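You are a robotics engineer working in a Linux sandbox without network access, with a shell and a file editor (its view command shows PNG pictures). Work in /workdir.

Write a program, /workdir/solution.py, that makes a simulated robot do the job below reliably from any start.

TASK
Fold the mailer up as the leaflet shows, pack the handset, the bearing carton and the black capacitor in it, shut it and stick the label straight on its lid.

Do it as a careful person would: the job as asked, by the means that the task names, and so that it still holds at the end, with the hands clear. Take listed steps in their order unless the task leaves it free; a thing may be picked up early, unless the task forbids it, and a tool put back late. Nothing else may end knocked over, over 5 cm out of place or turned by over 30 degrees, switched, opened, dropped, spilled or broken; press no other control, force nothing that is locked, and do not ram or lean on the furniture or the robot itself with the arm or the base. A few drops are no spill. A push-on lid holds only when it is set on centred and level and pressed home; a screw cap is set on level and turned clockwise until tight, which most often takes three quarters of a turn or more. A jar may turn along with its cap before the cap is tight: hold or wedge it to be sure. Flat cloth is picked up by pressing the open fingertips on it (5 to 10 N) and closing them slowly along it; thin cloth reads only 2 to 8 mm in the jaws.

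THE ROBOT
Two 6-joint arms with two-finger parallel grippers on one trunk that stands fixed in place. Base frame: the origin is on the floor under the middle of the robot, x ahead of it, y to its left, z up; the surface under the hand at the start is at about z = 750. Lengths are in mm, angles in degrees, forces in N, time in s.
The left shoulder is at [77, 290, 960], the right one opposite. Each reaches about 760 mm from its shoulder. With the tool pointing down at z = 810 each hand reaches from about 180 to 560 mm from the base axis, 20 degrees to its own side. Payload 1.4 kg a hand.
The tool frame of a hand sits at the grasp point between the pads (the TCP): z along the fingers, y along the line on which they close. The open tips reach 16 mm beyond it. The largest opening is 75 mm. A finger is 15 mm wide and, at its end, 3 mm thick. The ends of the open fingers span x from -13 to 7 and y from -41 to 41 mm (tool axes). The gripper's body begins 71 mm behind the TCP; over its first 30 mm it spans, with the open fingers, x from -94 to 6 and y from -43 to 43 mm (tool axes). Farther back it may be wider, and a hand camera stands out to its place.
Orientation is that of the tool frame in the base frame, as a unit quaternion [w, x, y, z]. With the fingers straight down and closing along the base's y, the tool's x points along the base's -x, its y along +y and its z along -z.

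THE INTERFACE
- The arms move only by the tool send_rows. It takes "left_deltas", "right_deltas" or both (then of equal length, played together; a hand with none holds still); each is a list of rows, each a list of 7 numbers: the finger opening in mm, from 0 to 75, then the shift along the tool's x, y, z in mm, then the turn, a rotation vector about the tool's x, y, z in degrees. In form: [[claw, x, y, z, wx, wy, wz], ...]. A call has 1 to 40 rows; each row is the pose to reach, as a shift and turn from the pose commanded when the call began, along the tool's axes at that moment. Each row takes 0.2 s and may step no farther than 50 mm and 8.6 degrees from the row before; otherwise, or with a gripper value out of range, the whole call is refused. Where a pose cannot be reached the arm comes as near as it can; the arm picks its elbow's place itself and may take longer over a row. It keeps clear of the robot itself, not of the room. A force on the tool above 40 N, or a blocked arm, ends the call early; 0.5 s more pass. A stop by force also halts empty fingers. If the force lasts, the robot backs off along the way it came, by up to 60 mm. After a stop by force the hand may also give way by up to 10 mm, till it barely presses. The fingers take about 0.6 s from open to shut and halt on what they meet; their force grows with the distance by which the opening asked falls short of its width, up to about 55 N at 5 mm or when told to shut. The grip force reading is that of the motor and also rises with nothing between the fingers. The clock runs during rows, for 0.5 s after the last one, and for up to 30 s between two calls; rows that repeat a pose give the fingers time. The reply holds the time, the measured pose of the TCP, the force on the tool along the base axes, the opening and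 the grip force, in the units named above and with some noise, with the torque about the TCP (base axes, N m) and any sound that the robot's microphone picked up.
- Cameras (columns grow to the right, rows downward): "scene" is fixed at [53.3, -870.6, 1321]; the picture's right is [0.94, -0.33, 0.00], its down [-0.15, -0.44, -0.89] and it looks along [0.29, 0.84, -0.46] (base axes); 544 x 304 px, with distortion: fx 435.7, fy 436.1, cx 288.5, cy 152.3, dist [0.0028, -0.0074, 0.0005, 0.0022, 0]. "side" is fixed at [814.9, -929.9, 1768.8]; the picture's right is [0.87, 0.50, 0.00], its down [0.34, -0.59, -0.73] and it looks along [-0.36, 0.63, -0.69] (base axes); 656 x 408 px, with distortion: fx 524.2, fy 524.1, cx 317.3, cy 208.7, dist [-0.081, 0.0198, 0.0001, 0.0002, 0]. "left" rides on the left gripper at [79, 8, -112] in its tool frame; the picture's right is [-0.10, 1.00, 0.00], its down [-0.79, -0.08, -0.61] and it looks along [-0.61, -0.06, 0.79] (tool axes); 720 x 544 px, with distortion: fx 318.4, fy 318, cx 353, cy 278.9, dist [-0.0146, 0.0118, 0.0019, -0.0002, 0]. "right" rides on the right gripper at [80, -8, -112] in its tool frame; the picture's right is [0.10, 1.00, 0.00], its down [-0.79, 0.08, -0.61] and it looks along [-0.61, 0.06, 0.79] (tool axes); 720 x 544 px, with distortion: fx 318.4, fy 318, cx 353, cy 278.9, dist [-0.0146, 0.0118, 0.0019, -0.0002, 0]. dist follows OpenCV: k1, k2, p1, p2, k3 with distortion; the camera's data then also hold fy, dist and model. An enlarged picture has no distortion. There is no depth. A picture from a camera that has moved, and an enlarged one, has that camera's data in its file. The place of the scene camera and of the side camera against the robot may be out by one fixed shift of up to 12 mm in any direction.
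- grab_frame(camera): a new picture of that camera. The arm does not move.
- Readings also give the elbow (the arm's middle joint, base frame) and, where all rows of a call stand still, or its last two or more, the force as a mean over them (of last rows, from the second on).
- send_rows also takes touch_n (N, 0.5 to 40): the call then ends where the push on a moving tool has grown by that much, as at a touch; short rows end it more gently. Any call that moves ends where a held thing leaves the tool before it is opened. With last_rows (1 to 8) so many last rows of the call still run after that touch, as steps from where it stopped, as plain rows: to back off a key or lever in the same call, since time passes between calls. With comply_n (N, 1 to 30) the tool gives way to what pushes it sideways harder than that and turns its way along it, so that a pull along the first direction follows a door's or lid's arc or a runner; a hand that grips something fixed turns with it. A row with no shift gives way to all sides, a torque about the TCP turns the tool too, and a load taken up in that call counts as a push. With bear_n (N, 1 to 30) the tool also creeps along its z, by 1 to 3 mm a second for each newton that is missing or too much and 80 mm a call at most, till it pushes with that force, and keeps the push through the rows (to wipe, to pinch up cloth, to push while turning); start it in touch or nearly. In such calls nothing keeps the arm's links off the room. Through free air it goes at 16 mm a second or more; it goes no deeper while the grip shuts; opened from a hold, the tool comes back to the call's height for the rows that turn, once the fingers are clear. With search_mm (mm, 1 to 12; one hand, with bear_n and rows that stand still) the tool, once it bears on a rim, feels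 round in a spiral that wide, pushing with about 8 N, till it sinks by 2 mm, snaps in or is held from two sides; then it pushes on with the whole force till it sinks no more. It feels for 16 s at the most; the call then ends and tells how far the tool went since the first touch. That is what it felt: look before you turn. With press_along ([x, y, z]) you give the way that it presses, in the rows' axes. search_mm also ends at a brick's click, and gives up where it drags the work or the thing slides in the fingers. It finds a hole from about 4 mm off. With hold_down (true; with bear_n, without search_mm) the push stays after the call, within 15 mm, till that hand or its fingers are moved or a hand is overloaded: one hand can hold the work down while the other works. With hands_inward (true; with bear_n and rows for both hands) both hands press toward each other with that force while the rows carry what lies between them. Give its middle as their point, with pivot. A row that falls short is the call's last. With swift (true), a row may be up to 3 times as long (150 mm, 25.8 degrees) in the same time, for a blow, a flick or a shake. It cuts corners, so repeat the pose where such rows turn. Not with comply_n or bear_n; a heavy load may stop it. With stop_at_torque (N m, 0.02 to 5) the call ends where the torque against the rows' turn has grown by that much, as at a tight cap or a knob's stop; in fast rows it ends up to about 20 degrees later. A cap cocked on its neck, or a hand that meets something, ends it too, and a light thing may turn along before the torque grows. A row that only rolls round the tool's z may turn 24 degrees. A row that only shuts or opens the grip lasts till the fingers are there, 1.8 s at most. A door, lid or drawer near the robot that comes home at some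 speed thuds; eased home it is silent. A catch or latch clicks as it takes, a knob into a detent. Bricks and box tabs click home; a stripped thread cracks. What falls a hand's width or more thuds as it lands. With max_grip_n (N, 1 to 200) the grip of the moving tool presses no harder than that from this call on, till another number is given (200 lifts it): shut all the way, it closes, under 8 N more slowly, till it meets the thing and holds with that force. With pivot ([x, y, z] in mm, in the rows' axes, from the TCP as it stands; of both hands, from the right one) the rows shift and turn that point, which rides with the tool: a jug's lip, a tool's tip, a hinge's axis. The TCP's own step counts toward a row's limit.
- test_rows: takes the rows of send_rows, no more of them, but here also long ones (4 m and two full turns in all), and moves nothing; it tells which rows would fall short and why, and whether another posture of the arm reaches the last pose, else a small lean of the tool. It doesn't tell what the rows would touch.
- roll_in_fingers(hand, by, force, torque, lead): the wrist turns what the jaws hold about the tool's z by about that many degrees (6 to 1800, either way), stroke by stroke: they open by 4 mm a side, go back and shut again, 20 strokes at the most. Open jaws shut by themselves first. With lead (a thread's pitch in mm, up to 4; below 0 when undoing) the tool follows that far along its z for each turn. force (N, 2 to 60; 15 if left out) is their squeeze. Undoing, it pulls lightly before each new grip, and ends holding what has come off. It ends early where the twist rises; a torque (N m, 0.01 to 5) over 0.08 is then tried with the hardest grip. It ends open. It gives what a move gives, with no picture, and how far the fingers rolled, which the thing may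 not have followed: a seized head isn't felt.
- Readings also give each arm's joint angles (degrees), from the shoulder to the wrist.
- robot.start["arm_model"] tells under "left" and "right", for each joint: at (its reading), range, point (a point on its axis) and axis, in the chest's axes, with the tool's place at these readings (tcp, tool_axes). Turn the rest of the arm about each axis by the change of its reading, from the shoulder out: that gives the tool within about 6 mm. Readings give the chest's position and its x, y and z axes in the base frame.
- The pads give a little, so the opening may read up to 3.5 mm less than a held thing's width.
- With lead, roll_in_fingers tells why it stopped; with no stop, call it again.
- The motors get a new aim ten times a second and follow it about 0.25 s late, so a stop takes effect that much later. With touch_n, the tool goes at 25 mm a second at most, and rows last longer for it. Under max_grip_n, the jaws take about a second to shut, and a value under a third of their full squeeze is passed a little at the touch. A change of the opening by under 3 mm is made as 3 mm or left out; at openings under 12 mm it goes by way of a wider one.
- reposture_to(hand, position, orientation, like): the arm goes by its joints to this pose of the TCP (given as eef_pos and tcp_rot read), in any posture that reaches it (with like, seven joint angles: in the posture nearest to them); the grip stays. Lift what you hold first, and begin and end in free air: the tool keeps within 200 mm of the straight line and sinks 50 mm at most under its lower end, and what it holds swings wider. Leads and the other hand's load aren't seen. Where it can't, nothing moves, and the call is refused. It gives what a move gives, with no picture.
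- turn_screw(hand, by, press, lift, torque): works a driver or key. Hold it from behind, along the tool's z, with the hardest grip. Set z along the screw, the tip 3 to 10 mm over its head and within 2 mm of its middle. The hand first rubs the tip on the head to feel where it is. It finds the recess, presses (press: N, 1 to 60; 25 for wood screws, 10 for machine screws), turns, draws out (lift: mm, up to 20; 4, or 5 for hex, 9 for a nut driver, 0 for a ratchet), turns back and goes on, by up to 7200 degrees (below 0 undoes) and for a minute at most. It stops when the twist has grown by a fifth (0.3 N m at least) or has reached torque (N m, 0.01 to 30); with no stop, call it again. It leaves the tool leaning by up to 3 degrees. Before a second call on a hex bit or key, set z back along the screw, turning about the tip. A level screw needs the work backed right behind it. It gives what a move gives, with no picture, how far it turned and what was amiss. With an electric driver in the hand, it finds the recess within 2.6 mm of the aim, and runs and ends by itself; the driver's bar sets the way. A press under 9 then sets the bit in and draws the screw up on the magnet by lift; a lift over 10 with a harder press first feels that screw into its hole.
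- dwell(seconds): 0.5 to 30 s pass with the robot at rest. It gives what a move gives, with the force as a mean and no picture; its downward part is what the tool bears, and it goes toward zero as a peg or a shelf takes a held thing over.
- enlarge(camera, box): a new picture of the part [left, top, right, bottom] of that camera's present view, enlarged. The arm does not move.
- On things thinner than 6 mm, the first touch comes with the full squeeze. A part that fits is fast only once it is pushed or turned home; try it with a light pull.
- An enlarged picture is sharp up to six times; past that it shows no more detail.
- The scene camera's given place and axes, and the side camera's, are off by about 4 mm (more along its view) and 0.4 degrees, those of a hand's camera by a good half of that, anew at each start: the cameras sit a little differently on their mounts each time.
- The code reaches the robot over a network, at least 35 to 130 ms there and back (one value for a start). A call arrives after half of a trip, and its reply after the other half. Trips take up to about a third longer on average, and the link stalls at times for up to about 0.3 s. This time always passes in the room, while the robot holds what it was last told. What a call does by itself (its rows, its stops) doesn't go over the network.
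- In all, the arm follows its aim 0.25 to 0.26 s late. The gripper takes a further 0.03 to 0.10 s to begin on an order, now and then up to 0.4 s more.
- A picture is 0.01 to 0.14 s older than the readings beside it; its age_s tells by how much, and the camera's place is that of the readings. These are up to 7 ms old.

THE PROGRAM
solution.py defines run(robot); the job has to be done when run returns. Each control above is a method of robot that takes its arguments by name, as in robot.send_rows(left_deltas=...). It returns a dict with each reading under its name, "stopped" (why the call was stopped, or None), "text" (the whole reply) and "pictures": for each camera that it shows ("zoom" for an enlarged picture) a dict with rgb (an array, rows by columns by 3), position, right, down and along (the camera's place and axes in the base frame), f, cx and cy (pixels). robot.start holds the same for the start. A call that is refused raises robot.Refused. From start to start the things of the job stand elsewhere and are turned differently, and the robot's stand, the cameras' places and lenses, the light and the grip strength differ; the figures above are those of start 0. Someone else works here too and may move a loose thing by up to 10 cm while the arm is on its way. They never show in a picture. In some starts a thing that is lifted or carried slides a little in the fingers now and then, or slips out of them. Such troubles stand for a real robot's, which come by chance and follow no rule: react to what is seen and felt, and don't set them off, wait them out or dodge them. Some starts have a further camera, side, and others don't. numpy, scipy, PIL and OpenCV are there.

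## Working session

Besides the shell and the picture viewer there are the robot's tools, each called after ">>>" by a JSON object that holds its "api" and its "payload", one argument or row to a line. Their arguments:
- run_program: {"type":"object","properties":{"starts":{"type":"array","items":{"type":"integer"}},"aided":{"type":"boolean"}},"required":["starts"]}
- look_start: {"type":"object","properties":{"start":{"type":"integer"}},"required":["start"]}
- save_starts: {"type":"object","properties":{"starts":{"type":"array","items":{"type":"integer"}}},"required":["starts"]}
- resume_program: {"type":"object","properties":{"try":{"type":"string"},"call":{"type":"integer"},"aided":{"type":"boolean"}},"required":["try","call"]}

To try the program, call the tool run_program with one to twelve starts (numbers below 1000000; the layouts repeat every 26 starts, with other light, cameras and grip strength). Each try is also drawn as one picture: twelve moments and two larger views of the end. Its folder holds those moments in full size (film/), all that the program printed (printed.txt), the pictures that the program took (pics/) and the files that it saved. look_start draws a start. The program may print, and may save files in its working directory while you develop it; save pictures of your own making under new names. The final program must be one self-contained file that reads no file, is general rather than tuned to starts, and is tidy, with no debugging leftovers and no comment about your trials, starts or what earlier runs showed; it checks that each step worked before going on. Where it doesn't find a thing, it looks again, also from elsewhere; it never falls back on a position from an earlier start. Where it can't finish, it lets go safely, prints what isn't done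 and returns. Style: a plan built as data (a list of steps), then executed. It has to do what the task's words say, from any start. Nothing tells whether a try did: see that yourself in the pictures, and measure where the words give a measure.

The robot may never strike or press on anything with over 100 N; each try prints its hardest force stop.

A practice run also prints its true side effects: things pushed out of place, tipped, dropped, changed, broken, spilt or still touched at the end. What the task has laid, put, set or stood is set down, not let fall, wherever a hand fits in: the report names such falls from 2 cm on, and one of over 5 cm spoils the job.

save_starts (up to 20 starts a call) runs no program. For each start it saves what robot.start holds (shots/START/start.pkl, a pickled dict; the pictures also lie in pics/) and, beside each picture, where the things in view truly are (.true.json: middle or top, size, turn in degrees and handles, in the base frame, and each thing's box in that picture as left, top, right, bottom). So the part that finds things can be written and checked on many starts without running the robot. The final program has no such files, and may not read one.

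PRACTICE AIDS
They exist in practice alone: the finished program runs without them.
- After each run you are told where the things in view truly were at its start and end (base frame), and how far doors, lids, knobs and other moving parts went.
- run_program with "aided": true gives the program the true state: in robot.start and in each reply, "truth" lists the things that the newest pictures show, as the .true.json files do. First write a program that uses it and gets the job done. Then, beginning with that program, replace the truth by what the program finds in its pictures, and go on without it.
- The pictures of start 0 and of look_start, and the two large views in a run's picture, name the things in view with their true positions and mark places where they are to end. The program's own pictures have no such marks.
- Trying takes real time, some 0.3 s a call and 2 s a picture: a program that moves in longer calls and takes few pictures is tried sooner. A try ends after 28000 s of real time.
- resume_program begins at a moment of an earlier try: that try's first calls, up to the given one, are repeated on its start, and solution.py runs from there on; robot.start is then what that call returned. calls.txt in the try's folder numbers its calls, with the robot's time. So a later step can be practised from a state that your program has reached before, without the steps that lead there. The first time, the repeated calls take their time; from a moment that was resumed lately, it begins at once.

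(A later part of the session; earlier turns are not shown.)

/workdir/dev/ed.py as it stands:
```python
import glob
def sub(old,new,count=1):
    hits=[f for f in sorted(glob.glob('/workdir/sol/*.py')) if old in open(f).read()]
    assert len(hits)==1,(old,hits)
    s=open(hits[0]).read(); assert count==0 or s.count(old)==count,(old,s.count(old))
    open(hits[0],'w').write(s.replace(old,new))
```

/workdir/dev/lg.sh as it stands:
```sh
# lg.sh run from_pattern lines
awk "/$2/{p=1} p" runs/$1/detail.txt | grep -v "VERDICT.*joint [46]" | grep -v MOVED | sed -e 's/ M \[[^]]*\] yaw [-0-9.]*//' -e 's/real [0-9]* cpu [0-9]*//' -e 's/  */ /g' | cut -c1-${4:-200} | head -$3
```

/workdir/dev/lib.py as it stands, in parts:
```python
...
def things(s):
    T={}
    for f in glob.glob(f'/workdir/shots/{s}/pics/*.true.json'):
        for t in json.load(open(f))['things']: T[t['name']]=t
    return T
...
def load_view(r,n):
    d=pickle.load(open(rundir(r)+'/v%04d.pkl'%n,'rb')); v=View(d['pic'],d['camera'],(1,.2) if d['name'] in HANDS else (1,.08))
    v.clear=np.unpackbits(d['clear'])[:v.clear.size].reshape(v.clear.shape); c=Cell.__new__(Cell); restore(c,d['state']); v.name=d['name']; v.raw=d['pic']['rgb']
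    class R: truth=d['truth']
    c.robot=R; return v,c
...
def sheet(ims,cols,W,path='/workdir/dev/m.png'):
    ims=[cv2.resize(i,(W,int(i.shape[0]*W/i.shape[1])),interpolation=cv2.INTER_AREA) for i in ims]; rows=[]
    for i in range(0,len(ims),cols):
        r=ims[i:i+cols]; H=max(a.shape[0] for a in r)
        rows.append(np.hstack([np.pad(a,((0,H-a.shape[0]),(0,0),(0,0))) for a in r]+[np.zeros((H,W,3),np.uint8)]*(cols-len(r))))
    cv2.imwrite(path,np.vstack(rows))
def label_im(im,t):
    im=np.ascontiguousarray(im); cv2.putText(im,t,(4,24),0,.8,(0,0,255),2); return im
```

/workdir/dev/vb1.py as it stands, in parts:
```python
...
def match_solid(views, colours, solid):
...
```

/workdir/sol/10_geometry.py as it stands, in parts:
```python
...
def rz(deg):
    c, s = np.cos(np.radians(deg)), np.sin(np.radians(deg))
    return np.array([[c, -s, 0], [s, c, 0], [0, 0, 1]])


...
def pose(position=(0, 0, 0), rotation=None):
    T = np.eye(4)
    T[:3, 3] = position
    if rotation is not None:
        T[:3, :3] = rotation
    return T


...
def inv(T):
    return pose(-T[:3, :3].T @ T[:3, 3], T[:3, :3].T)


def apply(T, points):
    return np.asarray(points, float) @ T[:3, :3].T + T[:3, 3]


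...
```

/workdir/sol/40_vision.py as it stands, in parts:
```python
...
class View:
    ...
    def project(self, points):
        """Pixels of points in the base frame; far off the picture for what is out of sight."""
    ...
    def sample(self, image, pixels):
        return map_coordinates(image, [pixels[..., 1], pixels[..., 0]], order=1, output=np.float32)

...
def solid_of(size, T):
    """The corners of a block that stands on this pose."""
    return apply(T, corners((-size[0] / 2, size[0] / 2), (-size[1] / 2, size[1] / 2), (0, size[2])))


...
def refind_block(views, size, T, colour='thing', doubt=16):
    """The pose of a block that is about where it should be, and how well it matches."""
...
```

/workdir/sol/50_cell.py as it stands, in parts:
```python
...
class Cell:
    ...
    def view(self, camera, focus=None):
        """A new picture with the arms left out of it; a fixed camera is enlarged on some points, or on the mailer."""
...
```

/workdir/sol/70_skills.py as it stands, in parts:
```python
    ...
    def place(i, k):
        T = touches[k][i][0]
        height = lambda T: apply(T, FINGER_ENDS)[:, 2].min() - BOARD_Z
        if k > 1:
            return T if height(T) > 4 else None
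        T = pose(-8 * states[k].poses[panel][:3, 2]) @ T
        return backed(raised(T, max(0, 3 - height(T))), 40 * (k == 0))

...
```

```bash
cd /workdir && sed -n '1,/^ITEMS/p' sol/40_vision.py; cat sol/60_survey.py; cat dev/h5.py dev/h4.py dev/f5.py
```

```text
# ---------------------------------------------------------------------------- pictures

BOARD_TINT = np.array([-0.29, 0.07])    # log(red / green), log(green / blue)
MAP_X, MAP_Y = (60, 900), (-620, 620)


def camera_pose(picture):
    axes = np.array([picture['right'], picture['down'], picture['along']]).T
    return pose(picture['position'], Rotation.from_matrix(axes).as_matrix())


class View:
    """A picture, its camera, and which pixels show card, board, white, blue and black."""

    def __init__(self, picture, camera=None, doubt=(1.0, 0.2)):
        self.camera = camera_pose(picture) if camera is None else camera
        self.doubt = doubt
        self.focal = np.array([picture['f'], picture.get('fy', picture['f'])])
        self.centre = np.array([picture['cx'], picture['cy']])
        self.lens = picture.get('dist', np.zeros(5))
        self.rgb = cv2.GaussianBlur(picture['rgb'].astype(np.float32), (0, 0), 0.7)
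        self.size = np.array(self.rgb.shape[1::-1])
        self.clear = np.ones(self.rgb.shape[:2], np.uint8)
        logs = np.log(self.rgb + 4)
        tint = logs[..., :2] - logs[..., 1:]
        bright = self.rgb[..., 1]
        green = (tint[..., 0] < -0.18) & (abs(tint[..., 1] - BOARD_TINT[1]) < 0.17) & (bright > 50)
        level = 108.0
        if green.mean() > 0.02:
            tint -= np.median(tint[green], axis=0) - BOARD_TINT
            level = np.median(bright[green])
        a, b = tint[..., 0], tint[..., 1]
        self.card = (a + b > 0.22) & (a > 0) & (bright > 0.22 * level)
        self.board = (a < -0.15) & (abs(b - BOARD_TINT[1]) < 0.2) & (bright > 0.35 * level)
        self.white = (abs(a) < 0.13) & (abs(a + b) < 0.2) & (bright > 1.35 * level)
        self.blue = b < -0.2
        self.thing = ~self.board & ~self.card
        self.dark = (bright < 0.8 * level) & self.thing & ~self.blue

    def project(self, points):
        """Pixels of points in the base frame; far off the picture for what is out of sight."""
        local = apply(inv(self.camera), points)
        x, y = (local[..., :2] / np.maximum(local[..., 2:], 5)).clip(-2, 2).T
        k1, k2, p1, p2 = self.lens[:4]
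        r2 = x * x + y * y
        radial = 1 + k1 * r2 + k2 * r2 * r2
        bent = np.array([x * radial + 2 * p1 * x * y + p2 * (r2 + 2 * x * x),
                         y * radial + p1 * (r2 + 2 * y * y) + 2 * p2 * x * y]).T
        return bent * self.focal + self.centre

    def sample(self, image, pixels):
        return map_coordinates(image, [pixels[..., 1], pixels[..., 0]], order=1, output=np.float32)

    def sees(self, points):
        return self.sample(self.clear, self.project(points)) > 0.99

    def hide(self, solids):
        """Leave out what these convex solids cover."""
        for solid in solids:
            if apply(inv(self.camera), solid)[:, 2].min() > 12:
                hull = cv2.convexHull(self.project(solid).round().astype(np.int32))
                cv2.fillConvexPoly(self.clear, hull, 0)
                cv2.polylines(self.clear, [hull], True, 0, 5)

    def within(self, outline):
        """The part of this view that lies inside a polygon."""
        part = copy(self)
        points = np.vstack([spaced(a, b, 20) for a, b in zip(outline, np.roll(outline, -1, 0))])
        part.clear = self.clear & cv2.fillPoly(np.zeros_like(self.clear), [self.project(points).round().astype(np.int32)], 1)
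        return part

    def plan(self, image, z, step):
        """An image laid onto a level plane; rows run along x and columns along y."""
        xs, ys = np.arange(*MAP_X, step), np.arange(*MAP_Y, step)
        grid = np.stack([*np.meshgrid(xs, ys, indexing='ij'), np.full((len(xs), len(ys)), z)], -1)
        pixels = self.project(grid.reshape(-1, 3)).reshape(len(xs), len(ys), 2).astype(np.float32)
        return cv2.remap(image.astype(np.float32) * self.clear, pixels, None, cv2.INTER_LINEAR)


def match_outlines(evidence, step, outlines, yaws, rim):
    """Where on a plan the outlines cover most evidence, with least on a rim around them: score, x, y and yaw."""
    half = int((max(np.linalg.norm(outline, axis=1).max() for outline in outlines) + rim) / step) + 2
    matches = []
    for yaw in yaws:
        shape = np.zeros((2 * half + 1, 2 * half + 1), np.uint8)
        for outline in outlines:
            cells = (outline @ rz(yaw).T)[:, 1::-1] / step + half
            cv2.fillPoly(shape, [cells.round().astype(np.int32)], 1)
        template = 2.0 * shape - cv2.dilate(shape, np.ones((2 * (rim // step) + 1,) * 2))
        scores = cv2.filter2D(evidence, -1, template.astype(np.float32), borderType=cv2.BORDER_CONSTANT) / shape.sum()
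        i, j = np.unravel_index(scores.argmax(), scores.shape)
        matches.append((scores[i, j], MAP_X[0] + i * step, MAP_Y[0] + j * step, yaw))
    return max(matches)


def find_blank(views, yaws, step=5):
    """The rough place of the flat blank, from matching its shape to what looks like card."""
    evidence = sum(v.plan(v.card * 1.0 - v.board, BOARD_Z, step) for v in views).clip(-1, 1)
    score, *place = match_outlines(evidence, step, OUTLINES.values(), yaws, 20)
    return lying(*place) if score > 0.2 else None


def expected_edges(view, mailer):
    """The mailer's edges that a view should show: points, pixels, outward normals, panel, card behind."""
    eye = view.camera[:3, 3]
    points, beyond, panels = [], [], []
    for k, (name, T) in enumerate(mailer.poses.items()):
        local, outward = panel_edges(name)
        facing = unit(apply(inv(T), eye) - local.mean(0))[2]
        if abs(facing) > 0.1:
            local = local + UP * np.sign(facing) * CARD / 2
            points.append(apply(T, local))
            beyond.append(apply(T, local + 3.5 * outward))
            panels.append(np.full(len(local), k))
    points, beyond, panels = np.vstack(points), np.vstack(beyond), np.concatenate(panels)
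    keep = view.sees(points)
    points, beyond, panels = points[keep], beyond[keep], panels[keep]
    index = np.arange(len(points))
    faces = np.array([T[:3, 2] for T in mailer.poses.values()])
    shares = mailer.hits(eye, points)
    shares[panels, index] = np.inf
    behind = mailer.hits(eye, beyond)
    backed = np.isfinite(behind.min(0))
    alike = abs((faces[behind.argmin(0)] * faces[panels]).sum(1)) > 0.9
    keep = (shares.min(0) > 0.992) & ~(backed & alike)
    pixels = view.project(points)
    along = view.project(points + np.cross(beyond - points, faces[panels]) / 3.5) - pixels
    normals = along[:, ::-1] * (1, -1) / (np.linalg.norm(along, axis=1)[:, None] + 1e-9)
    normals *= np.sign(((view.project(beyond) - pixels) * normals).sum(1))[:, None]
    return [part[keep] for part in (points, pixels, normals, panels, backed)]


def edge_strengths(view, pixels, normals, backed, offsets):
    """How much each spot along each normal looks like the edge of a panel."""
    spots = pixels[:, None] + offsets[None, :, None] * normals[:, None]
    ahead = normals[:, None] * 0.75
    jump = [view.sample(view.rgb[..., c], spots + ahead) - view.sample(view.rgb[..., c], spots - ahead) for c in range(3)]
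    inner = view.sample(view.card, spots - 4 * ahead) > 0.5
    outer = view.sample(view.card, spots + 4 * ahead) > 0.5
    clear = view.sample(view.clear, spots + 4 * ahead) > 0.99
    return np.linalg.norm(jump, axis=0) * (inner & clear & (outer == backed[:, None]))


def fit_mailer(views, mailer, floor_doubt, angle_doubt, radii=(12, 8, 5, 3, 3)):
    """Fit the mailer and the cameras to the edges in the views.

    floor_doubt is (shift x, y, z, turn x, y, z); angle_doubt names the creases that may have moved.
    Returns the mailer and the share of its edges that were found.
    """
    names = list(angle_doubt)
    doubt = np.r_[floor_doubt, [angle_doubt[n] for n in names], np.repeat([v.doubt for v in views], 3, axis=1).ravel()]
    moves = np.array([[n in lineage(panel) for n in names] for panel in PANELS], float)
    total = np.zeros(len(doubt))
    for radius in radii:
        rows, misses, weights = [], [], []
        for k, view in enumerate(views):
            points, pixels, normals, panels, backed = expected_edges(view, mailer)
            offsets = np.arange(-radius, radius + 0.1, 0.5)
            strength = edge_strengths(view, pixels, normals, backed, offsets)
            peak = (np.minimum(strength, 40 + 0.2 * strength) * (1 - 0.4 * (offsets / radius) ** 2)).argmax(1)
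            peak = peak.clip(1, len(offsets) - 2)
            before, top, after = (strength[np.arange(len(peak)), peak + d] for d in (-1, 0, 1))
            misses.append(offsets[peak] + (0.25 * (before - after) / np.minimum(before - 2 * top + after, -1e-3)).clip(-0.5, 0.5))
            weights.append((top > 9) * np.where(backed, 0.5, 1.0))
            pull = np.array([((view.project(points + d) - pixels) * normals).sum(1) for d in np.eye(3)]).T
            twist = lambda centre: np.radians(np.cross(points - centre, pull))
            row = np.zeros((len(points), len(doubt)))
            row[:, :6] = np.c_[pull, twist(mailer.floor[:3, 3])]
            for i, name in enumerate(names):
                centre, axis = mailer.hinge(name)
                row[:, 6 + i] = twist(centre) @ axis * moves[panels, i]
            first = 6 + len(names) + 6 * k
            row[:, first:first + 6] = -np.c_[pull, twist(view.camera[:3, 3])]
            rows.append(row)
        rows, misses, weights = np.vstack(rows), np.concatenate(misses), np.concatenate(weights)
        step = np.zeros(len(doubt))
        for scale in np.geomspace(radius, radius / 5, 6):
            weighted = rows.T * weights / (1 + ((rows @ step - misses) / scale) ** 2) / max(1, radius / 4) ** 2
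            certainty = weighted @ rows + np.diag(doubt ** -2.0)
            step = np.linalg.solve(certainty, weighted @ misses - total / doubt ** 2)
        total += step
        mailer = mailer.moved(pose(step[:3]) @ about(mailer.floor[:3, 3], turn(step[3:6])))
        mailer = mailer.folded({n: mailer.angles[n] + d for n, d in zip(names, step[6:])})
        for view, d in zip(views, step[6 + len(names):].reshape(-1, 6)):
            view.camera = pose(d[:3]) @ about(view.camera[:3, 3], turn(d[3:])) @ view.camera
    found = (weights > 0) & (abs(rows @ step - misses) < 1.5)
    return mailer, found.sum() / max(len(found), 100)


def silhouette_score(view, mailer, step=4):
    """Pixels of card less pixels of other things that the mailer would cover."""
    cover = np.zeros(view.clear[::step, ::step].shape, np.uint8)
    pixels = view.project(np.vstack([apply(T, OUTLINES[name]) for name, T in mailer.poses.items()]))
    ends = np.cumsum([len(outline) for outline in OUTLINES.values()])
    for polygon in np.split((pixels * 8 / step).astype(np.int32), ends[:-1]):
        cv2.fillPoly(cover, [polygon], 1, shift=3)
    card, clear = view.card[::step, ::step], view.clear[::step, ::step]
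    size = (np.linalg.norm(view.camera[:3, 3] - mailer.floor[:3, 3]) / view.focal[0]) ** 2
    return size * np.sum((2.0 * card - 1)[(cover & clear) > 0])


def track_mailer(views, mailer, floor_doubt, angle_doubt):
    """Fit the mailer roughly by its silhouette and then finely by its edges."""
    names = list(angle_doubt)
    doubt = np.r_[floor_doubt, [angle_doubt[n] for n in names]]
    loose = np.flatnonzero(doubt > 1)

    def changed(values):
        step = np.zeros(len(doubt))
        step[loose] = values
        moved = mailer.moved(pose(step[:3]) @ about(mailer.floor[:3, 3], turn(step[3:6])))
        return moved.folded({n: mailer.angles[n] + d for n, d in zip(names, step[6:])})

    def score(values):
        guess = changed(values)
        return sum(silhouette_score(view, guess) for view in views) - 5 * np.sum((values / doubt[loose]) ** 2)

    start = np.zeros(len(loose))
    for k in np.flatnonzero((loose >= 6) & (doubt[loose] >= 10)):
        start = max((start + share * doubt[loose[k]] * np.eye(len(loose))[k] for share in np.arange(-5, 2.1, 0.5)), key=score)
    rough = changed(climb(score, start, doubt[loose], 3)[0])
    return fit_mailer(views, rough, floor_doubt, angle_doubt)


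def fingertip_shift(views, arm):
    """How far the camera sits from its nominal mount, by where it shows the open fingertips."""
    view = views[0]
    brightest = np.max([v.rgb[..., 1] for v in views], axis=0)
    tips = np.array([(5, -arm.width / 2 - 1.9, 16), (5, arm.width / 2 + 1.9, 16)])
    expect = lambda shift: view.project(apply(view.camera @ inv(pose(shift) @ arm.mount), tips))
    seen = []
    for u, v in expect(np.zeros(3)).round().astype(int):
        window = brightest[v - 25:v + 25, u - 25:u + 25]
        ground = np.median(window[:8])
        dark = ((ground - window) / (ground - 40)).clip(0, 1)
        dark[dark < 0.25] = 0
        widths = dark.sum(1)
        row = np.argmax(widths > 2.5)
        if ground < 130 or row == 0:
            return None
        below = dark[row + 1:row + 4].sum(0)
        seen.append((u - 25 + below @ np.arange(50) / below.sum(),
                     v - 25 + row - (widths[row] - 2.5) / (widths[row] - widths[row - 1])))
    fit = least_squares(lambda shift: (expect(shift) - seen).ravel(), np.zeros(3))
    return fit.x if abs(fit.fun).max() < 1.2 and abs(fit.x).max() < 9 else None


ARM_DOUBT = np.array([1, 1, 1, 3, 3, 3, 10, 10, 10, 0.7, 0.7, 2.5, 2.5, 2.5, 0.25, 0.25, 0.25])


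def calibrate(arms, sightings, shifts, blank):
    """Fit the arms' errors and the blank's place to where the hand cameras saw themselves."""
    sightings = [(arms[hand], q, sag(hand, q), seen) for hand, q, seen in sightings]

    def misfit(x):
        floor = lying(*x[:3])
        out = [x[3:] / np.tile(ARM_DOUBT, 2)]
        for arm, errors in zip(arms.values(), x[3:].reshape(2, -1)):
            arm.errors = errors
            if shifts.get(arm.hand) is not None:
                out.append((errors[11:14] - shifts[arm.hand]) / 0.4)
        for arm, q, bend, seen in sightings:
            e = arm.errors
            camera = arm.foot() @ forward(arm.hand, q + e[:6] + bend) @ pose(e[11:14]) @ arm.mount
            off = inv(camera @ pose(rotation=turn(e[14:]))) @ floor @ seen
            out += [off[:3, 3] / 0.8, np.degrees((off - off.T)[[2, 0, 1], [1, 2, 0]]) / 2 / 0.15]
        return np.concatenate(out)

    start = np.r_[blank[:2, 3], yaw_of(blank), arms['left'].errors, arms['right'].errors]
    x = least_squares(misfit, start, loss='soft_l1', f_scale=2, max_nfev=25).x
    return lying(*x[:3]), np.median(abs(misfit(x)[34:]))


ITEMS = {'handset': ((88, 36, 17), 'white'), 'bearing carton': ((44, 44, 17), 'blue'),
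# ---------------------------------------------------------------------------- getting to know the place

STATIONS = 7


def park(cell, hand):
    """Take a hand out of the way, to its own side."""
    cell.travel(hand, at((330, min(400 * SIGN[hand], cell.end + 30), 950), aim(0, 10, 0)))


def find_mailer(cell):
    """Find the flat blank roughly, in the first pictures or else from above the board."""
    views = [View(picture) for picture in cell.robot.start['pictures'].values()]
    cell.mailer = Mailer(lying(450, 0, 0))
    for hand in (*HANDS, None):
        floor = find_blank(views, range(-180, 180, 4))
        if floor is not None:
            cell.mailer, cell.end = Mailer(floor), floor[1, 3] + 370
            return
        if hand:
            cell.travel(hand, cell.vantage(hand, np.array([450, 150 * SIGN[hand], BOARD_Z]), 330))
            views = [cell.view(hand)]
    raise Trouble('the blank is not to be seen')


def calibration_poses(cell, hand):
    """Poses that show the blank from as many different postures as can be."""
    arm, points = cell.arms[hand], cell.obstacles(hand)
    random = np.random.default_rng(1)
    options = []
    for _ in range(3000):
        R = aim(random.uniform(-180, 180), random.uniform(0, 50), random.uniform(-180, 180))
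        target = cell.mailer.point('floor', *random.uniform((-20, -70), (130, 70)))
        q = arm.readings_for(at(target - random.uniform(270, 340) * R @ SIGHT, R, arm.mount[:3, 3]))
        if (R @ SIGHT)[2] < -0.72 and joint_margin(q) > 8 and cell.room(hand, q, points) > 25:
            options.append(q)
            if len(options) == 90:
                break
    chosen = [arm.goal]
    while options and len(chosen) <= STATIONS:
        novelty = [min(np.linalg.norm((q - p) * (1, 1, 1, 1, 1, 0.5)) for p in chosen) for q in options]
        chosen.append(options.pop(np.argmax(novelty)))
    return [arm.tool(q) for q in sorted(chosen[1:], key=lambda q: q[5])]


def calibrate_arms(cell):
    """Learn each arm's errors from how its camera sees the flat blank."""
    sightings, shifts = [], {}
    for hand in ('right', 'left'):
        park(cell, hand)
    for hand, arm in cell.arms.items():
        views = []
        for T in calibration_poses(cell, hand):
            cell.travel(hand, T, 75)
            view = cell.view(hand)
            view.doubt = (25, 5)
            views.append(view)
            floor = find_blank([view], cell.mailer.yaw() + np.arange(-12, 13, 3))
            if floor is not None:
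                seen, share = fit_mailer([view], Mailer(floor), np.full(6, 1e-3), {}, (30, 20, 12, 8, 5, 3, 3))
                if share > 0.6:
                    sightings.append((hand, arm.joints, inv(seen.floor) @ view.camera))
        if sum(sighting[0] == hand for sighting in sightings) < 4:
            raise Trouble(f'the {hand} camera sees too little of the blank')
        shifts[hand] = fingertip_shift(views, arm)
        park(cell, hand)
    floor, misfit = calibrate(cell.arms, sightings, shifts, cell.mailer.floor)
    if misfit > 1.5:
        raise Trouble('the pictures of the blank do not agree')
    cell.mailer = Mailer(floor)
    for camera in cell.fixed:
        view = cell.view(camera)
        given, view.doubt = view.camera, (14, 0.6)
        if fit_mailer([view], cell.mailer, np.full(6, 1e-3), {}, (45, 30, 20, 12, 8, 5, 3, 3))[1] > 0.6:
            cell.corrections[camera] = view.camera @ inv(given)


def views_from_above(cell, hand, spots):
    """One more picture each time, from above the next spot."""
    views = []
    for x, y in spots:
        with suppress(Trouble):
            cell.travel(hand, cell.vantage(hand, np.array([x, y, BOARD_Z]), 310, heading=0, lean=15))
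            views.append(cell.view(hand))
            yield views


def on_board(cell):
    return lambda x, y: (cell.edge - 10 < x) & (x < cell.edge + BOARD_DEPTH) & (y < cell.end + 10)


def spot_item(cell, name, views, near=None, radius=0, z=BOARD_Z):
    """Look for an item near a point, where its outline is enough to tell it, or else anywhere on the board."""
    size, colour = ITEMS[name]
    board = corners((cell.edge + 4, cell.edge + BOARD_DEPTH - 6), (cell.end - 650, cell.end - 4), (BOARD_Z,))[[0, 1, 3, 2]]
    away = lambda point, x, y: np.hypot(x - point[0], y - point[1])

    def allowed(x, y):
        free = np.all([away(T[:2, 3], x, y) > 24 for other, T in cell.items.items() if other != name], axis=0)
        return free & (on_board(cell)(x, y) if near is None else away(near, x, y) < radius + size[0] / 2)

    T, match = find_block([view.within(board) for view in views], colour, size, z, allowed, 0.15 * (near is None))
    if match > 0.4:
        cell.items[name] = T
    return match > 0.4


def search_spots(cell):
    """Beside the blank till the board's near edge is known, then all over the board's left part."""
    for shift in ((-140, 300), (-220, 220), (-60, 380)):
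        if cell.edge is None:
            yield cell.mailer.point('back', 83, 0)[:2] + shift
    if cell.edge is not None:
        yield from np.add((cell.edge, cell.end), [(55, -170), (170, -130), (40, -70), (40, -280), (200, -260)])


def find_items(cell):
    """Find the board's near edge, its left end and the three items."""
    for views in views_from_above(cell, 'left', search_spots(cell)):
        cell.edge = cell.edge or find_board_edge(views, cell.mailer.floor[1, 3] + 150)
        cell.end = max(cell.end, find_board_end(views[-1]))
        if len(views) > 1 and cell.edge and all([spot_item(cell, name, views) or spot_item(cell, name, views[-1:]) for name in ITEMS]):
            return park(cell, 'left')
    raise Trouble('not all items are to be seen')


def spot_label(cell, views):
    label, match = find_block(views, 'white', (LABEL, LABEL, 0), LABEL_Z, on_board(cell))
    if match > 0.4:
        cell.label = pose(label[:3, 3], rz(wrap(yaw_of(label), 90)))
    return match > 0.4


def find_label(cell):
    near = cell.mailer.point('back', 83, 0) + (-60, -320, 0) if cell.label is None else cell.label[:3, 3]
    for views in views_from_above(cell, 'right', near[:2] + [(0, 0), (-70, 70), (-40, -100), (60, 120)]):
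        if len(views) > 1 and spot_label(cell, views):
            cell.unseen = NOTHING
            return
    raise Trouble('the label is not to be seen')


def survey(cell):
    find_items(cell)
    find_label(cell)
    park(cell, 'right')
# regression of item tracking
exec(open('/workdir/dev/lib.py').read())
import multiprocessing as mp
cv2.setNumThreads(1)
L=pickle.load(open('/workdir/dev/items.pkl','rb'))
def track(c,v,name,T): return refind_block([v],ITEMS[name][0],T)
for a in sys.argv[1:]:
    if a.endswith('.py'): exec(open(a).read())
def job(o):
    v,c=load_view(o['run'],o['n']); rg=np.random.default_rng(o['n']); name=o['name']; z=762+1.6*o['inbox']
    yaw=o['yaw']+(90 if name=='handset' else 0); T0=pose((*o['pos'][:2],z),rz(yaw))
    if name!='bearing carton' and abs(wrap(yaw_of(c.items[name])-yaw,180))>45: T0=T0@pose(rotation=rz(90))
    T,m=track(c,v,name,T0@pose((*rg.uniform(-8,8,2),0),rz(rg.uniform(-8,8))))
    e=inv(T0)@T; neg=0
    for _ in range(20):
        a=rg.uniform(0,6.3); P=T0[:2,3]+rg.uniform(40,90)*np.array([np.cos(a),np.sin(a)])
        if v.sees(np.array([[*P,z]]))[0] and P[0]>c.edge+10 and P[1]<c.end-20 and all(np.linalg.norm(I[:2,3]-P)>50 for k,I in c.items.items() if k!=name) and (packed(c,name) or np.linalg.norm(P-c.mailer.floor[:2,3])>130):
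            Tn,mn=track(c,v,name,pose((*P,z),T0[:3,:3])); neg=mn if np.linalg.norm(Tn[:2,3]-T0[:2,3])>12 else 0; break
    return e[0,3],e[1,3],wrap(yaw_of(e),90),m,neg
if __name__=='__main__':
    R=np.array(mp.Pool(2).map(job,L,4))
    for name in ITEMS:
        for key in ('far','near','box'):
            k=[i for i,o in enumerate(L) if o['name']==name and ('box' if o['inbox'] else 'near' if o['h']<60 else 'far')==key]; r=R[k]
            print('%-16s %-4s n%3d along %.1f/%.1f across %.1f/%.1f yaw %.1f/%.1f match min %.2f p10 %.2f med %.2f | neg p90 %.2f max %.2f'%(name,key,len(k),*[f(abs(r[:,j])) for j in range(3) for f in (np.median,np.max)],r[:,3].min(),np.percentile(r[:,3],10),np.median(r[:,3]),np.percentile(r[:,4],90),r[:,4].max()))
    if 'v' in sys.argv:
        for o,r in zip(L,R):
            if r[3]<.5 or abs(r[:2]).max()>6 or abs(r[2])>7: print(o['run'],o['n'],o['name'],o['inbox'],r.round(2).tolist())
# collect item looks -> dev/items.pkl
exec(open('/workdir/dev/lib.py').read())
out=[]
for d in sorted(glob.glob('/workdir/runs/07[4-9]_start*')+glob.glob('/workdir/runs/08[0-9]_start*')):
    r=d.split('/')[-1]; f=d+'/detail.txt'
    if not os.path.exists(f): f=d+'/printed.txt'
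    marks=[(int(m[3]),m[1],m[2]) for l in open(f) for m in [re.match(r'== \d+ (\w+) ?(.*?) ?\(call (\d+)',l)] if m]
    for n in view_numbers(r):
        st=[m for m in marks if m[0]<n]
        if not st or st[-1][1] not in('put_in','slide_over','clear_space'): continue
        p=pickle.load(open(d+'/v%04d.pkl'%n,'rb'))
        if p['name']!='left' or 'to_world' not in p['state'] or not p['truth']: continue
        v,c=load_view(r,n); a=c.arms['left']
        if a.opening<40: continue
        for t in p['truth']:
            if t['name'] in ITEMS and t['tilt']<3:
                P=apply(c.to_world,t['centre']); name=t['name']; old=c.items[name]
                if np.linalg.norm(old[:2,3]-P[:2])<14 and v.sees(P[None])[0] and (np.linalg.norm(a.tip()[:2]-P[:2])<30 or (st[-1][2]==name and np.linalg.norm(v.camera[:3,3]-P)<340)):
                    if P[2]<776: out.append(dict(run=r,n=n,name=name,pos=P,yaw=t['yaw']+yaw_of(c.to_world),inbox=bool(packed(c,name) and c.mailer.angles['front']>60),h=a.tip()[2]-762))
pickle.dump(out,open('/workdir/dev/items.pkl','wb')); import collections; print(len(out),collections.Counter((o['name'],o['inbox'],o['h']<60) for o in out))
# regression: item finding on the survey views of earlier runs
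exec(open('/workdir/dev/lib.py').read())
_fb=find_block; LAST=[0]
def find_block(*a):
    r=_fb(*a); LAST[0]=r; return r
for d in sorted(glob.glob('/workdir/runs/%s_start*'%sys.argv[1])):
    r=os.path.basename(d)
    if not os.path.exists(d+'/ck02.pkl'): continue
    n0=pickle.load(open(d+'/ck02.pkl','rb'))['n']; n1=pickle.load(open(d+'/ck03.pkl','rb'))['n'] if os.path.exists(d+'/ck03.pkl') else 70
    V=[load_view(r,n) for n in view_numbers(r) if n0<n<=n1]; c=V[-1][1]; T=things(int(r.split('start')[1])%26); W=c.to_world
    c.edge=c.edge or 242; out=[]; t=time.time(); c.items={}
    L=[v for v,_ in V if v.name=='left'][:5]
    for vs in ([L[:1],L[:2]] if len(L)<3 else [L[:1],L[:2],L[:3]]):
      for n,(size,col) in ITEMS.items():
        spot_item(c,n,vs); P,m=LAST[0]; true=apply(W,T[n]['centre'])
        seen=sum(int(v.sees(true[None])[0]) for v in vs)
        out.append('%s(%d) -'%(n[:1],seen) if P is None else '%s(%d) %.2f %.0f %.0f'%(n[:2],seen,m,np.linalg.norm(P[:2,3]-true[:2]),wrap(yaw_of(P)-T[n]['yaw'],90)))
      out.append('|')
    R=[v for v,_ in V if v.name=='right']
    if R:
        spot_label(c,R); P,m=LAST[0]; out.append('label %.2f %.0f %.0f'%(m,np.linalg.norm(P[:2,3]-apply(W,T['label']['centre'])[:2]),wrap(yaw_of(P),90)))
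    print(r,*out,'%.0fs'%(time.time()-t),flush=True)
```

```bash
cd /workdir && cat > dev/e26.py <<'EOF'
import sys; sys.path.insert(0,'/workdir/dev')
from ed import sub
sub("(bright > 0.35 * level)","(bright > 0.16 * level)")
sub("(55, 30, 18)","(48, 30, 18)")
sub("(88, 36, 17)","(86, 36, 17)")
sub('''def match_solid(views, colour, solid):
    """How well the outline of a convex solid parts its colour from the rest, from 0 to 1."""''','''def match_solid(views, colours, solid):
    """How well the outline of a convex solid parts its colours from the rest, from 0 to 1."""''')
sub("""        across = np.array([0.7, 1.5, 3, 5])[:, None] * outward[:, None, None]
        image = getattr(view, colour)
        clear = view.sample(view.clear, spots + across) * view.sample(view.clear, spots - across)
        contrast = (view.sample(image, spots - across) - view.sample(image, spots + across)) * clear
""","""        scale = max(1, view.focal[0] / apply(inv(view.camera), solid)[:, 2].mean())
        across = scale * np.array([0.7, 1.5, 3, 5])[:, None] * outward[:, None, None]
        clear = view.sample(view.clear, spots + across) * view.sample(view.clear, spots - across)
        images = [getattr(view, colour) for colour in colours]
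        contrast = sum(view.sample(image, spots - across) - view.sample(image, spots + across) for image in images).clip(-1, 1) * clear
""")
sub("""pose((x, y, z), rz(yaw)), kind, 6)""","""pose((x, y, z), rz(yaw)), {kind, colour}, 6)""")
sub("""def refind_block(views, size, T, colour='thing', doubt=16):""","""def refind_block(views, size, T, colours, doubt=16):""")
sub("""match_solid(views, colour, solid_of(size, place(p)))""","""match_solid(views, colours, solid_of(size, place(p)))""")
EOF
python3 dev/e26.py; sed -i "s/def track(c,v,name,T): return refind_block(\[v\],ITEMS\[name\]\[0\],T)/def track(c,v,name,T): return refind_block([v],ITEMS[name][0],T,('thing',ITEMS[name][1]))/" dev/h5.py; OMP_NUM_THREADS=1 python3 dev/h5.py v; OMP_NUM_THREADS=1 python3 dev/f5.py 081
```

```text
handset          far  n 64 along 1.6/17.7 across 0.9/7.2 yaw 0.4/12.7 match min 0.36 p10 0.86 med 0.98 | neg p90 0.47 max 0.65
handset          near n 24 along 2.0/8.0 across 1.5/3.1 yaw 0.5/1.6 match min 0.63 p10 0.90 med 0.96 | neg p90 0.44 max 0.55
handset          box  n  7 along 0.6/1.1 across 1.2/2.2 yaw 0.2/0.8 match min 0.96 p10 0.97 med 0.98 | neg p90 0.44 max 0.49
bearing carton   far  n 66 along 1.1/4.7 across 1.0/3.5 yaw 0.6/1.7 match min 0.86 p10 0.92 med 0.98 | neg p90 0.30 max 0.37
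bearing carton   near n 18 along 1.3/3.3 across 1.6/3.1 yaw 0.7/6.4 match min 0.79 p10 0.86 med 0.99 | neg p90 0.31 max 0.50
bearing carton   box  n 22 along 0.5/2.5 across 0.8/15.2 yaw 0.6/3.0 match min 0.53 p10 0.89 med 0.93 | neg p90 0.24 max 0.43
black capacitor  far  n 35 along 2.6/22.1 across 1.6/4.6 yaw 0.6/8.0 match min 0.38 p10 0.73 med 0.89 | neg p90 0.37 max 0.44
black capacitor  near n 12 along 1.9/8.5 across 1.2/2.7 yaw 0.4/3.9 match min 0.70 p10 0.72 med 0.93 | neg p90 0.14 max 0.28
black capacitor  box  n 22 along 1.3/4.9 across 1.3/2.7 yaw 2.2/12.8 match min 0.53 p10 0.60 med 0.67 | neg p90 0.29 max 0.37
076_start2 154 black capacitor False [-6.73, 1.97, 0.14, 0.89, 0.0]
076_start2 189 black capacitor False [-6.92, -2.18, -0.13, 0.8, 0.39]
076_start22 103 black capacitor False [6.09, 4.57, 0.54, 0.85, 0.0]
076_start3 809 black capacitor False [22.11, 2.62, 8.03, 0.38, 0.32]
077_start17 903 black capacitor False [-6.43, 1.77, 1.71, 0.96, 0.0]
077_start17 952 black capacitor True [-3.92, -2.34, -12.77, 0.53, 0.0]
077_start2 206 black capacitor False [-6.64, 2.28, -0.05, 0.89, 0.05]
077_start2 239 black capacitor False [-8.36, 1.86, 0.42, 0.89, 0.21]
080_start2 78 black capacitor False [-7.77, 0.61, -0.09, 0.88, 0.04]
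080_start2 113 black capacitor False [-7.57, 0.01, -0.43, 0.89, 0.0]
081_start13 887 handset False [-11.23, -7.17, 12.66, 0.36, 0.08]
081_start21 721 black capacitor False [-8.47, -1.03, 1.38, 0.94, 0.14]
081_start21 773 handset False [6.61, -1.91, 0.01, 0.98, 0.0]
081_start21 782 handset False [7.5, -1.46, 1.42, 0.98, 0.09]
081_start21 788 handset False [7.37, -2.45, 1.04, 0.96, 0.24]
081_start21 791 handset False [6.65, -1.94, 0.56, 0.99, 0.32]
081_start21 811 handset False [-3.13, -6.11, 8.83, 0.43, 0.0]
081_start21 828 handset False [7.31, -2.06, 0.39, 0.99, 0.0]
081_start21 831 handset False [7.11, -1.42, 1.58, 0.98, 0.09]
081_start21 837 handset False [7.16, -1.43, 1.43, 0.98, 0.01]
081_start21 843 handset False [8.01, -1.7, 1.6, 0.97, 0.07]
081_start21 846 handset False [7.48, -2.16, 1.42, 0.96, 0.36]
081_start21 860 handset False [17.71, -3.47, 0.32, 0.48, 0.32]
081_start5 777 handset False [10.93, 1.88, 0.85, 0.82, 0.11]
081_start9 699 bearing carton True [-2.46, 15.24, -2.99, 0.53, 0.22]
081_start0 ha(1) 0.84 1 0 be(0) 0.80 1 2 bl(1) 0.78 2 2 | ha(2) 0.82 1 1 be(1) 0.99 1 1 bl(2) 0.79 1 1 | label 0.85 1 1 4s
081_start1 ha(1) 0.81 2 -0 be(1) 0.98 3 1 bl(1) 0.69 1 6 | ha(2) 0.77 1 -2 be(2) 0.94 1 -1 bl(2) 0.70 1 4 | label 0.91 0 0 4s
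081_start10 ha(1) 0.79 3 -1 be(1) 0.99 2 -1 b(1) - | ha(2) 0.78 4 -0 be(2) 0.97 2 -0 bl(2) 0.75 4 -3 | label 0.81 3 -0 4s
081_start11 h(0) - be(1) 0.96 1 -1 bl(1) 0.63 2 -6 | ha(1) 0.78 6 1 be(2) 0.96 1 -1 bl(2) 0.68 3 0 | label 0.91 1 -1 4s
081_start12 ha(1) 0.87 2 -1 be(1) 0.72 3 -1 b(1) - | ha(2) 0.84 3 -1 be(2) 0.95 2 -0 b(2) - | ha(3) 0.80 2 -1 be(2) 0.95 2 -0 bl(3) 0.32 16 4 | label 0.92 5 0 6s
081_start13 ha(1) 0.61 1 -1 be(1) 0.96 2 -0 b(1) - | ha(2) 0.59 1 -1 be(2) 0.95 2 -1 b(2) - | ha(3) 0.64 0 -2 be(3) 0.95 2 -1 b(2) - | label 0.85 0 0 6s
081_start19 ha(1) 0.98 2 -0 be(1) 0.79 1 -2 bl(0) 0.34 15 -10 | ha(2) 0.96 1 -0 be(2) 0.98 1 -1 bl(1) 0.54 2 8 | label 0.80 2 0 4s
081_start21 ha(1) 0.65 2 0 be(1) 0.96 3 -0 bl(1) 0.82 3 -2 | ha(2) 0.64 2 0 be(2) 0.97 3 0 bl(2) 0.84 3 -2 | label 0.82 0 0 4s
081_start22 ha(1) 0.81 0 0 be(1) 1.00 2 -0 bl(1) 0.61 5 3 | ha(2) 0.84 1 -0 be(2) 0.94 1 -1 bl(2) 0.60 3 -1 | label 0.78 1 0 4s
081_start5 ha(1) 0.74 1 2 be(1) 1.00 1 -0 bl(1) 0.67 5 1 | ha(2) 0.98 2 0 be(2) 0.98 0 -0 bl(1) 0.70 5 -0 | label 0.81 2 0 4s
081_start7 ha(1) 0.69 2 -1 be(1) 0.99 1 1 bl(1) 0.61 1 -3 | ha(2) 0.71 2 -1 be(2) 0.97 1 -0 bl(2) 0.55 3 11 | label 0.77 1 0 4s
081_start9 ha(1) 0.93 1 0 be(1) 0.84 1 0 bl(1) 0.55 2 -0 | ha(2) 0.87 1 0 be(2) 0.92 1 0 bl(2) 0.61 1 0 | label 0.89 0 0 5s
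```

```bash
cd /workdir && cat dev/lib.py; for s in 12 13; do bash dev/lg.sh 081_start$s "== 2 " 4 200; ls runs/081_start$s/v00[5-9]*; done; cat dev/v.py
```

```text
import glob,pickle,json,sys,time
for f in sorted(glob.glob('/workdir/sol/*.py')): exec(compile(open(f).read(),f,'exec'))
np.set_printoptions(precision=2,suppress=True,linewidth=200)
def things(s):
    T={}
    for f in glob.glob(f'/workdir/shots/{s}/pics/*.true.json'):
        for t in json.load(open(f))['things']: T[t['name']]=t
    return T
def start(s): return pickle.load(open(f'/workdir/shots/{s}/start.pkl','rb'))
def rpose(r,h):
    w,x,y,z=r[h+'_tcp_rot']; return pose(r[h+'_eef_pos'],Rotation.from_quat([x,y,z,w]).as_matrix())
def overlay(v,m,path=None):
    im=(v.rgb[:,:,::-1]*(0.6+0.4*v.clear[...,None])).clip(0,255).astype(np.uint8).copy()
    pts,px,n,pan,bk=expected_edges(v,m)
    for u,b in zip(px,bk): cv2.circle(im,(int(round(u[0]*4)),int(round(u[1]*4))),4,(255,0,0) if b else (0,0,255),-1,8,2)
    if path: cv2.imwrite(path,im)
    return im
exec(open('/workdir/dev/harness.py').read().split('def run(robot)')[0].replace('Cell.view=spy_view',''))
np.set_printoptions(precision=1,suppress=True,linewidth=200)
def rundir(r): return sorted(glob.glob('/workdir/runs/%s*'%r),key=len)[0]
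def load_cell(r,k):
    c=Cell.__new__(Cell); restore(c,pickle.load(open(rundir(r)+'/ck%02d.pkl'%k,'rb'))['state']); return c
def load_view(r,n):
    d=pickle.load(open(rundir(r)+'/v%04d.pkl'%n,'rb')); v=View(d['pic'],d['camera'],(1,.2) if d['name'] in HANDS else (1,.08))
    v.clear=np.unpackbits(d['clear'])[:v.clear.size].reshape(v.clear.shape); c=Cell.__new__(Cell); restore(c,d['state']); v.name=d['name']; v.raw=d['pic']['rgb']
    class R: truth=d['truth']
    c.robot=R; return v,c
def view_numbers(r): return sorted(int(f[-8:-4]) for f in glob.glob(rundir(r)+'/v*.pkl'))
def sheet(ims,cols,W,path='/workdir/dev/m.png'):
    ims=[cv2.resize(i,(W,int(i.shape[0]*W/i.shape[1])),interpolation=cv2.INTER_AREA) for i in ims]; rows=[]
    for i in range(0,len(ims),cols):
        r=ims[i:i+cols]; H=max(a.shape[0] for a in r)
        rows.append(np.hstack([np.pad(a,((0,H-a.shape[0]),(0,0),(0,0))) for a in r]+[np.zeros((H,W,3),np.uint8)]*(cols-len(r))))
    cv2.imwrite(path,np.vstack(rows))
def label_im(im,t):
    im=np.ascontiguousarray(im); cv2.putText(im,t,(4,24),0,.8,(0,0,255),2); return im
== 2 survey (call 52)
 [74 t74 ] (true [459. -74.2 763. ] -71 tilt 0) 
== 3 clear_space (call 74)
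 [95 t90 gripped] (true [459. -74.2 763. ] -71 tilt 0) 
runs/081_start12/v0051.pkl
runs/081_start12/v0052.pkl
runs/081_start12/v0055.pkl
runs/081_start12/v0058.pkl
runs/081_start12/v0061.pkl
runs/081_start12/v0064.pkl
runs/081_start12/v0069.pkl
runs/081_start12/v0072.pkl
runs/081_start12/v0079.pkl
runs/081_start12/v0082.pkl
runs/081_start12/v0095.pkl
== 2 survey (call 52)
 [80 t87 ] (true [390. -42.5 763. ] -0 tilt 0) 
== 3 clear_space (call 80)
 [101 t106 gripped] (true [390. -42.5 763. ] -0 tilt 0) 
runs/081_start13/v0051.pkl
runs/081_start13/v0052.pkl
runs/081_start13/v0055.pkl
runs/081_start13/v0058.pkl
runs/081_start13/v0061.pkl
runs/081_start13/v0064.pkl
runs/081_start13/v0067.pkl
runs/081_start13/v0070.pkl
runs/081_start13/v0075.pkl
runs/081_start13/v0078.pkl
runs/081_start13/v0085.pkl
runs/081_start13/v0088.pkl
# v.py run cols width [o] n n n-m ...   (o: overlay belief)
exec(open('/workdir/dev/lib.py').read())
r=sys.argv[1]; a=sys.argv[4:]; N=view_numbers(r); sel=[]
for x in a:
    if x=='o': continue
    if x.startswith('-'): sel+=N[int(x):]
    elif '-' in x: lo,hi=map(int,x.split('-')); sel+=[n for n in N if lo<=n<=hi]
    else: sel.append(int(x))
ims=[]
for n in sel:
    v,c=load_view(r,n); ims.append(label_im(overlay(v,c.mailer) if 'o' in a else v.raw[:,:,::-1].copy(),'%d %s'%(n,v.name)))
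sheet(ims,int(sys.argv[2]),int(sys.argv[3])); print(sel)
```

```bash
cd /workdir && cat > dev/i1.py <<'EOF'
exec(open('/workdir/dev/lib.py').read())
ims=[]
for r,ns in (('081_start12',(55,58,61,64)),('081_start13',(55,58,61,64))):
  for n in ns:
    v,c=load_view(r,n); P=apply(c.to_world,things(int(r.split('start')[1]))['black capacitor']['centre']); u=v.project(P[None])[0]
    im=v.raw[:,:,::-1].copy(); cv2.circle(im,tuple(int(x) for x in u),45,(0,0,255),1); ims.append(label_im(im,'%s %d'%(r[-2:],n)))
sheet(ims,4,480)
EOF
python3 dev/i1.py
```

```text
(no output)
```

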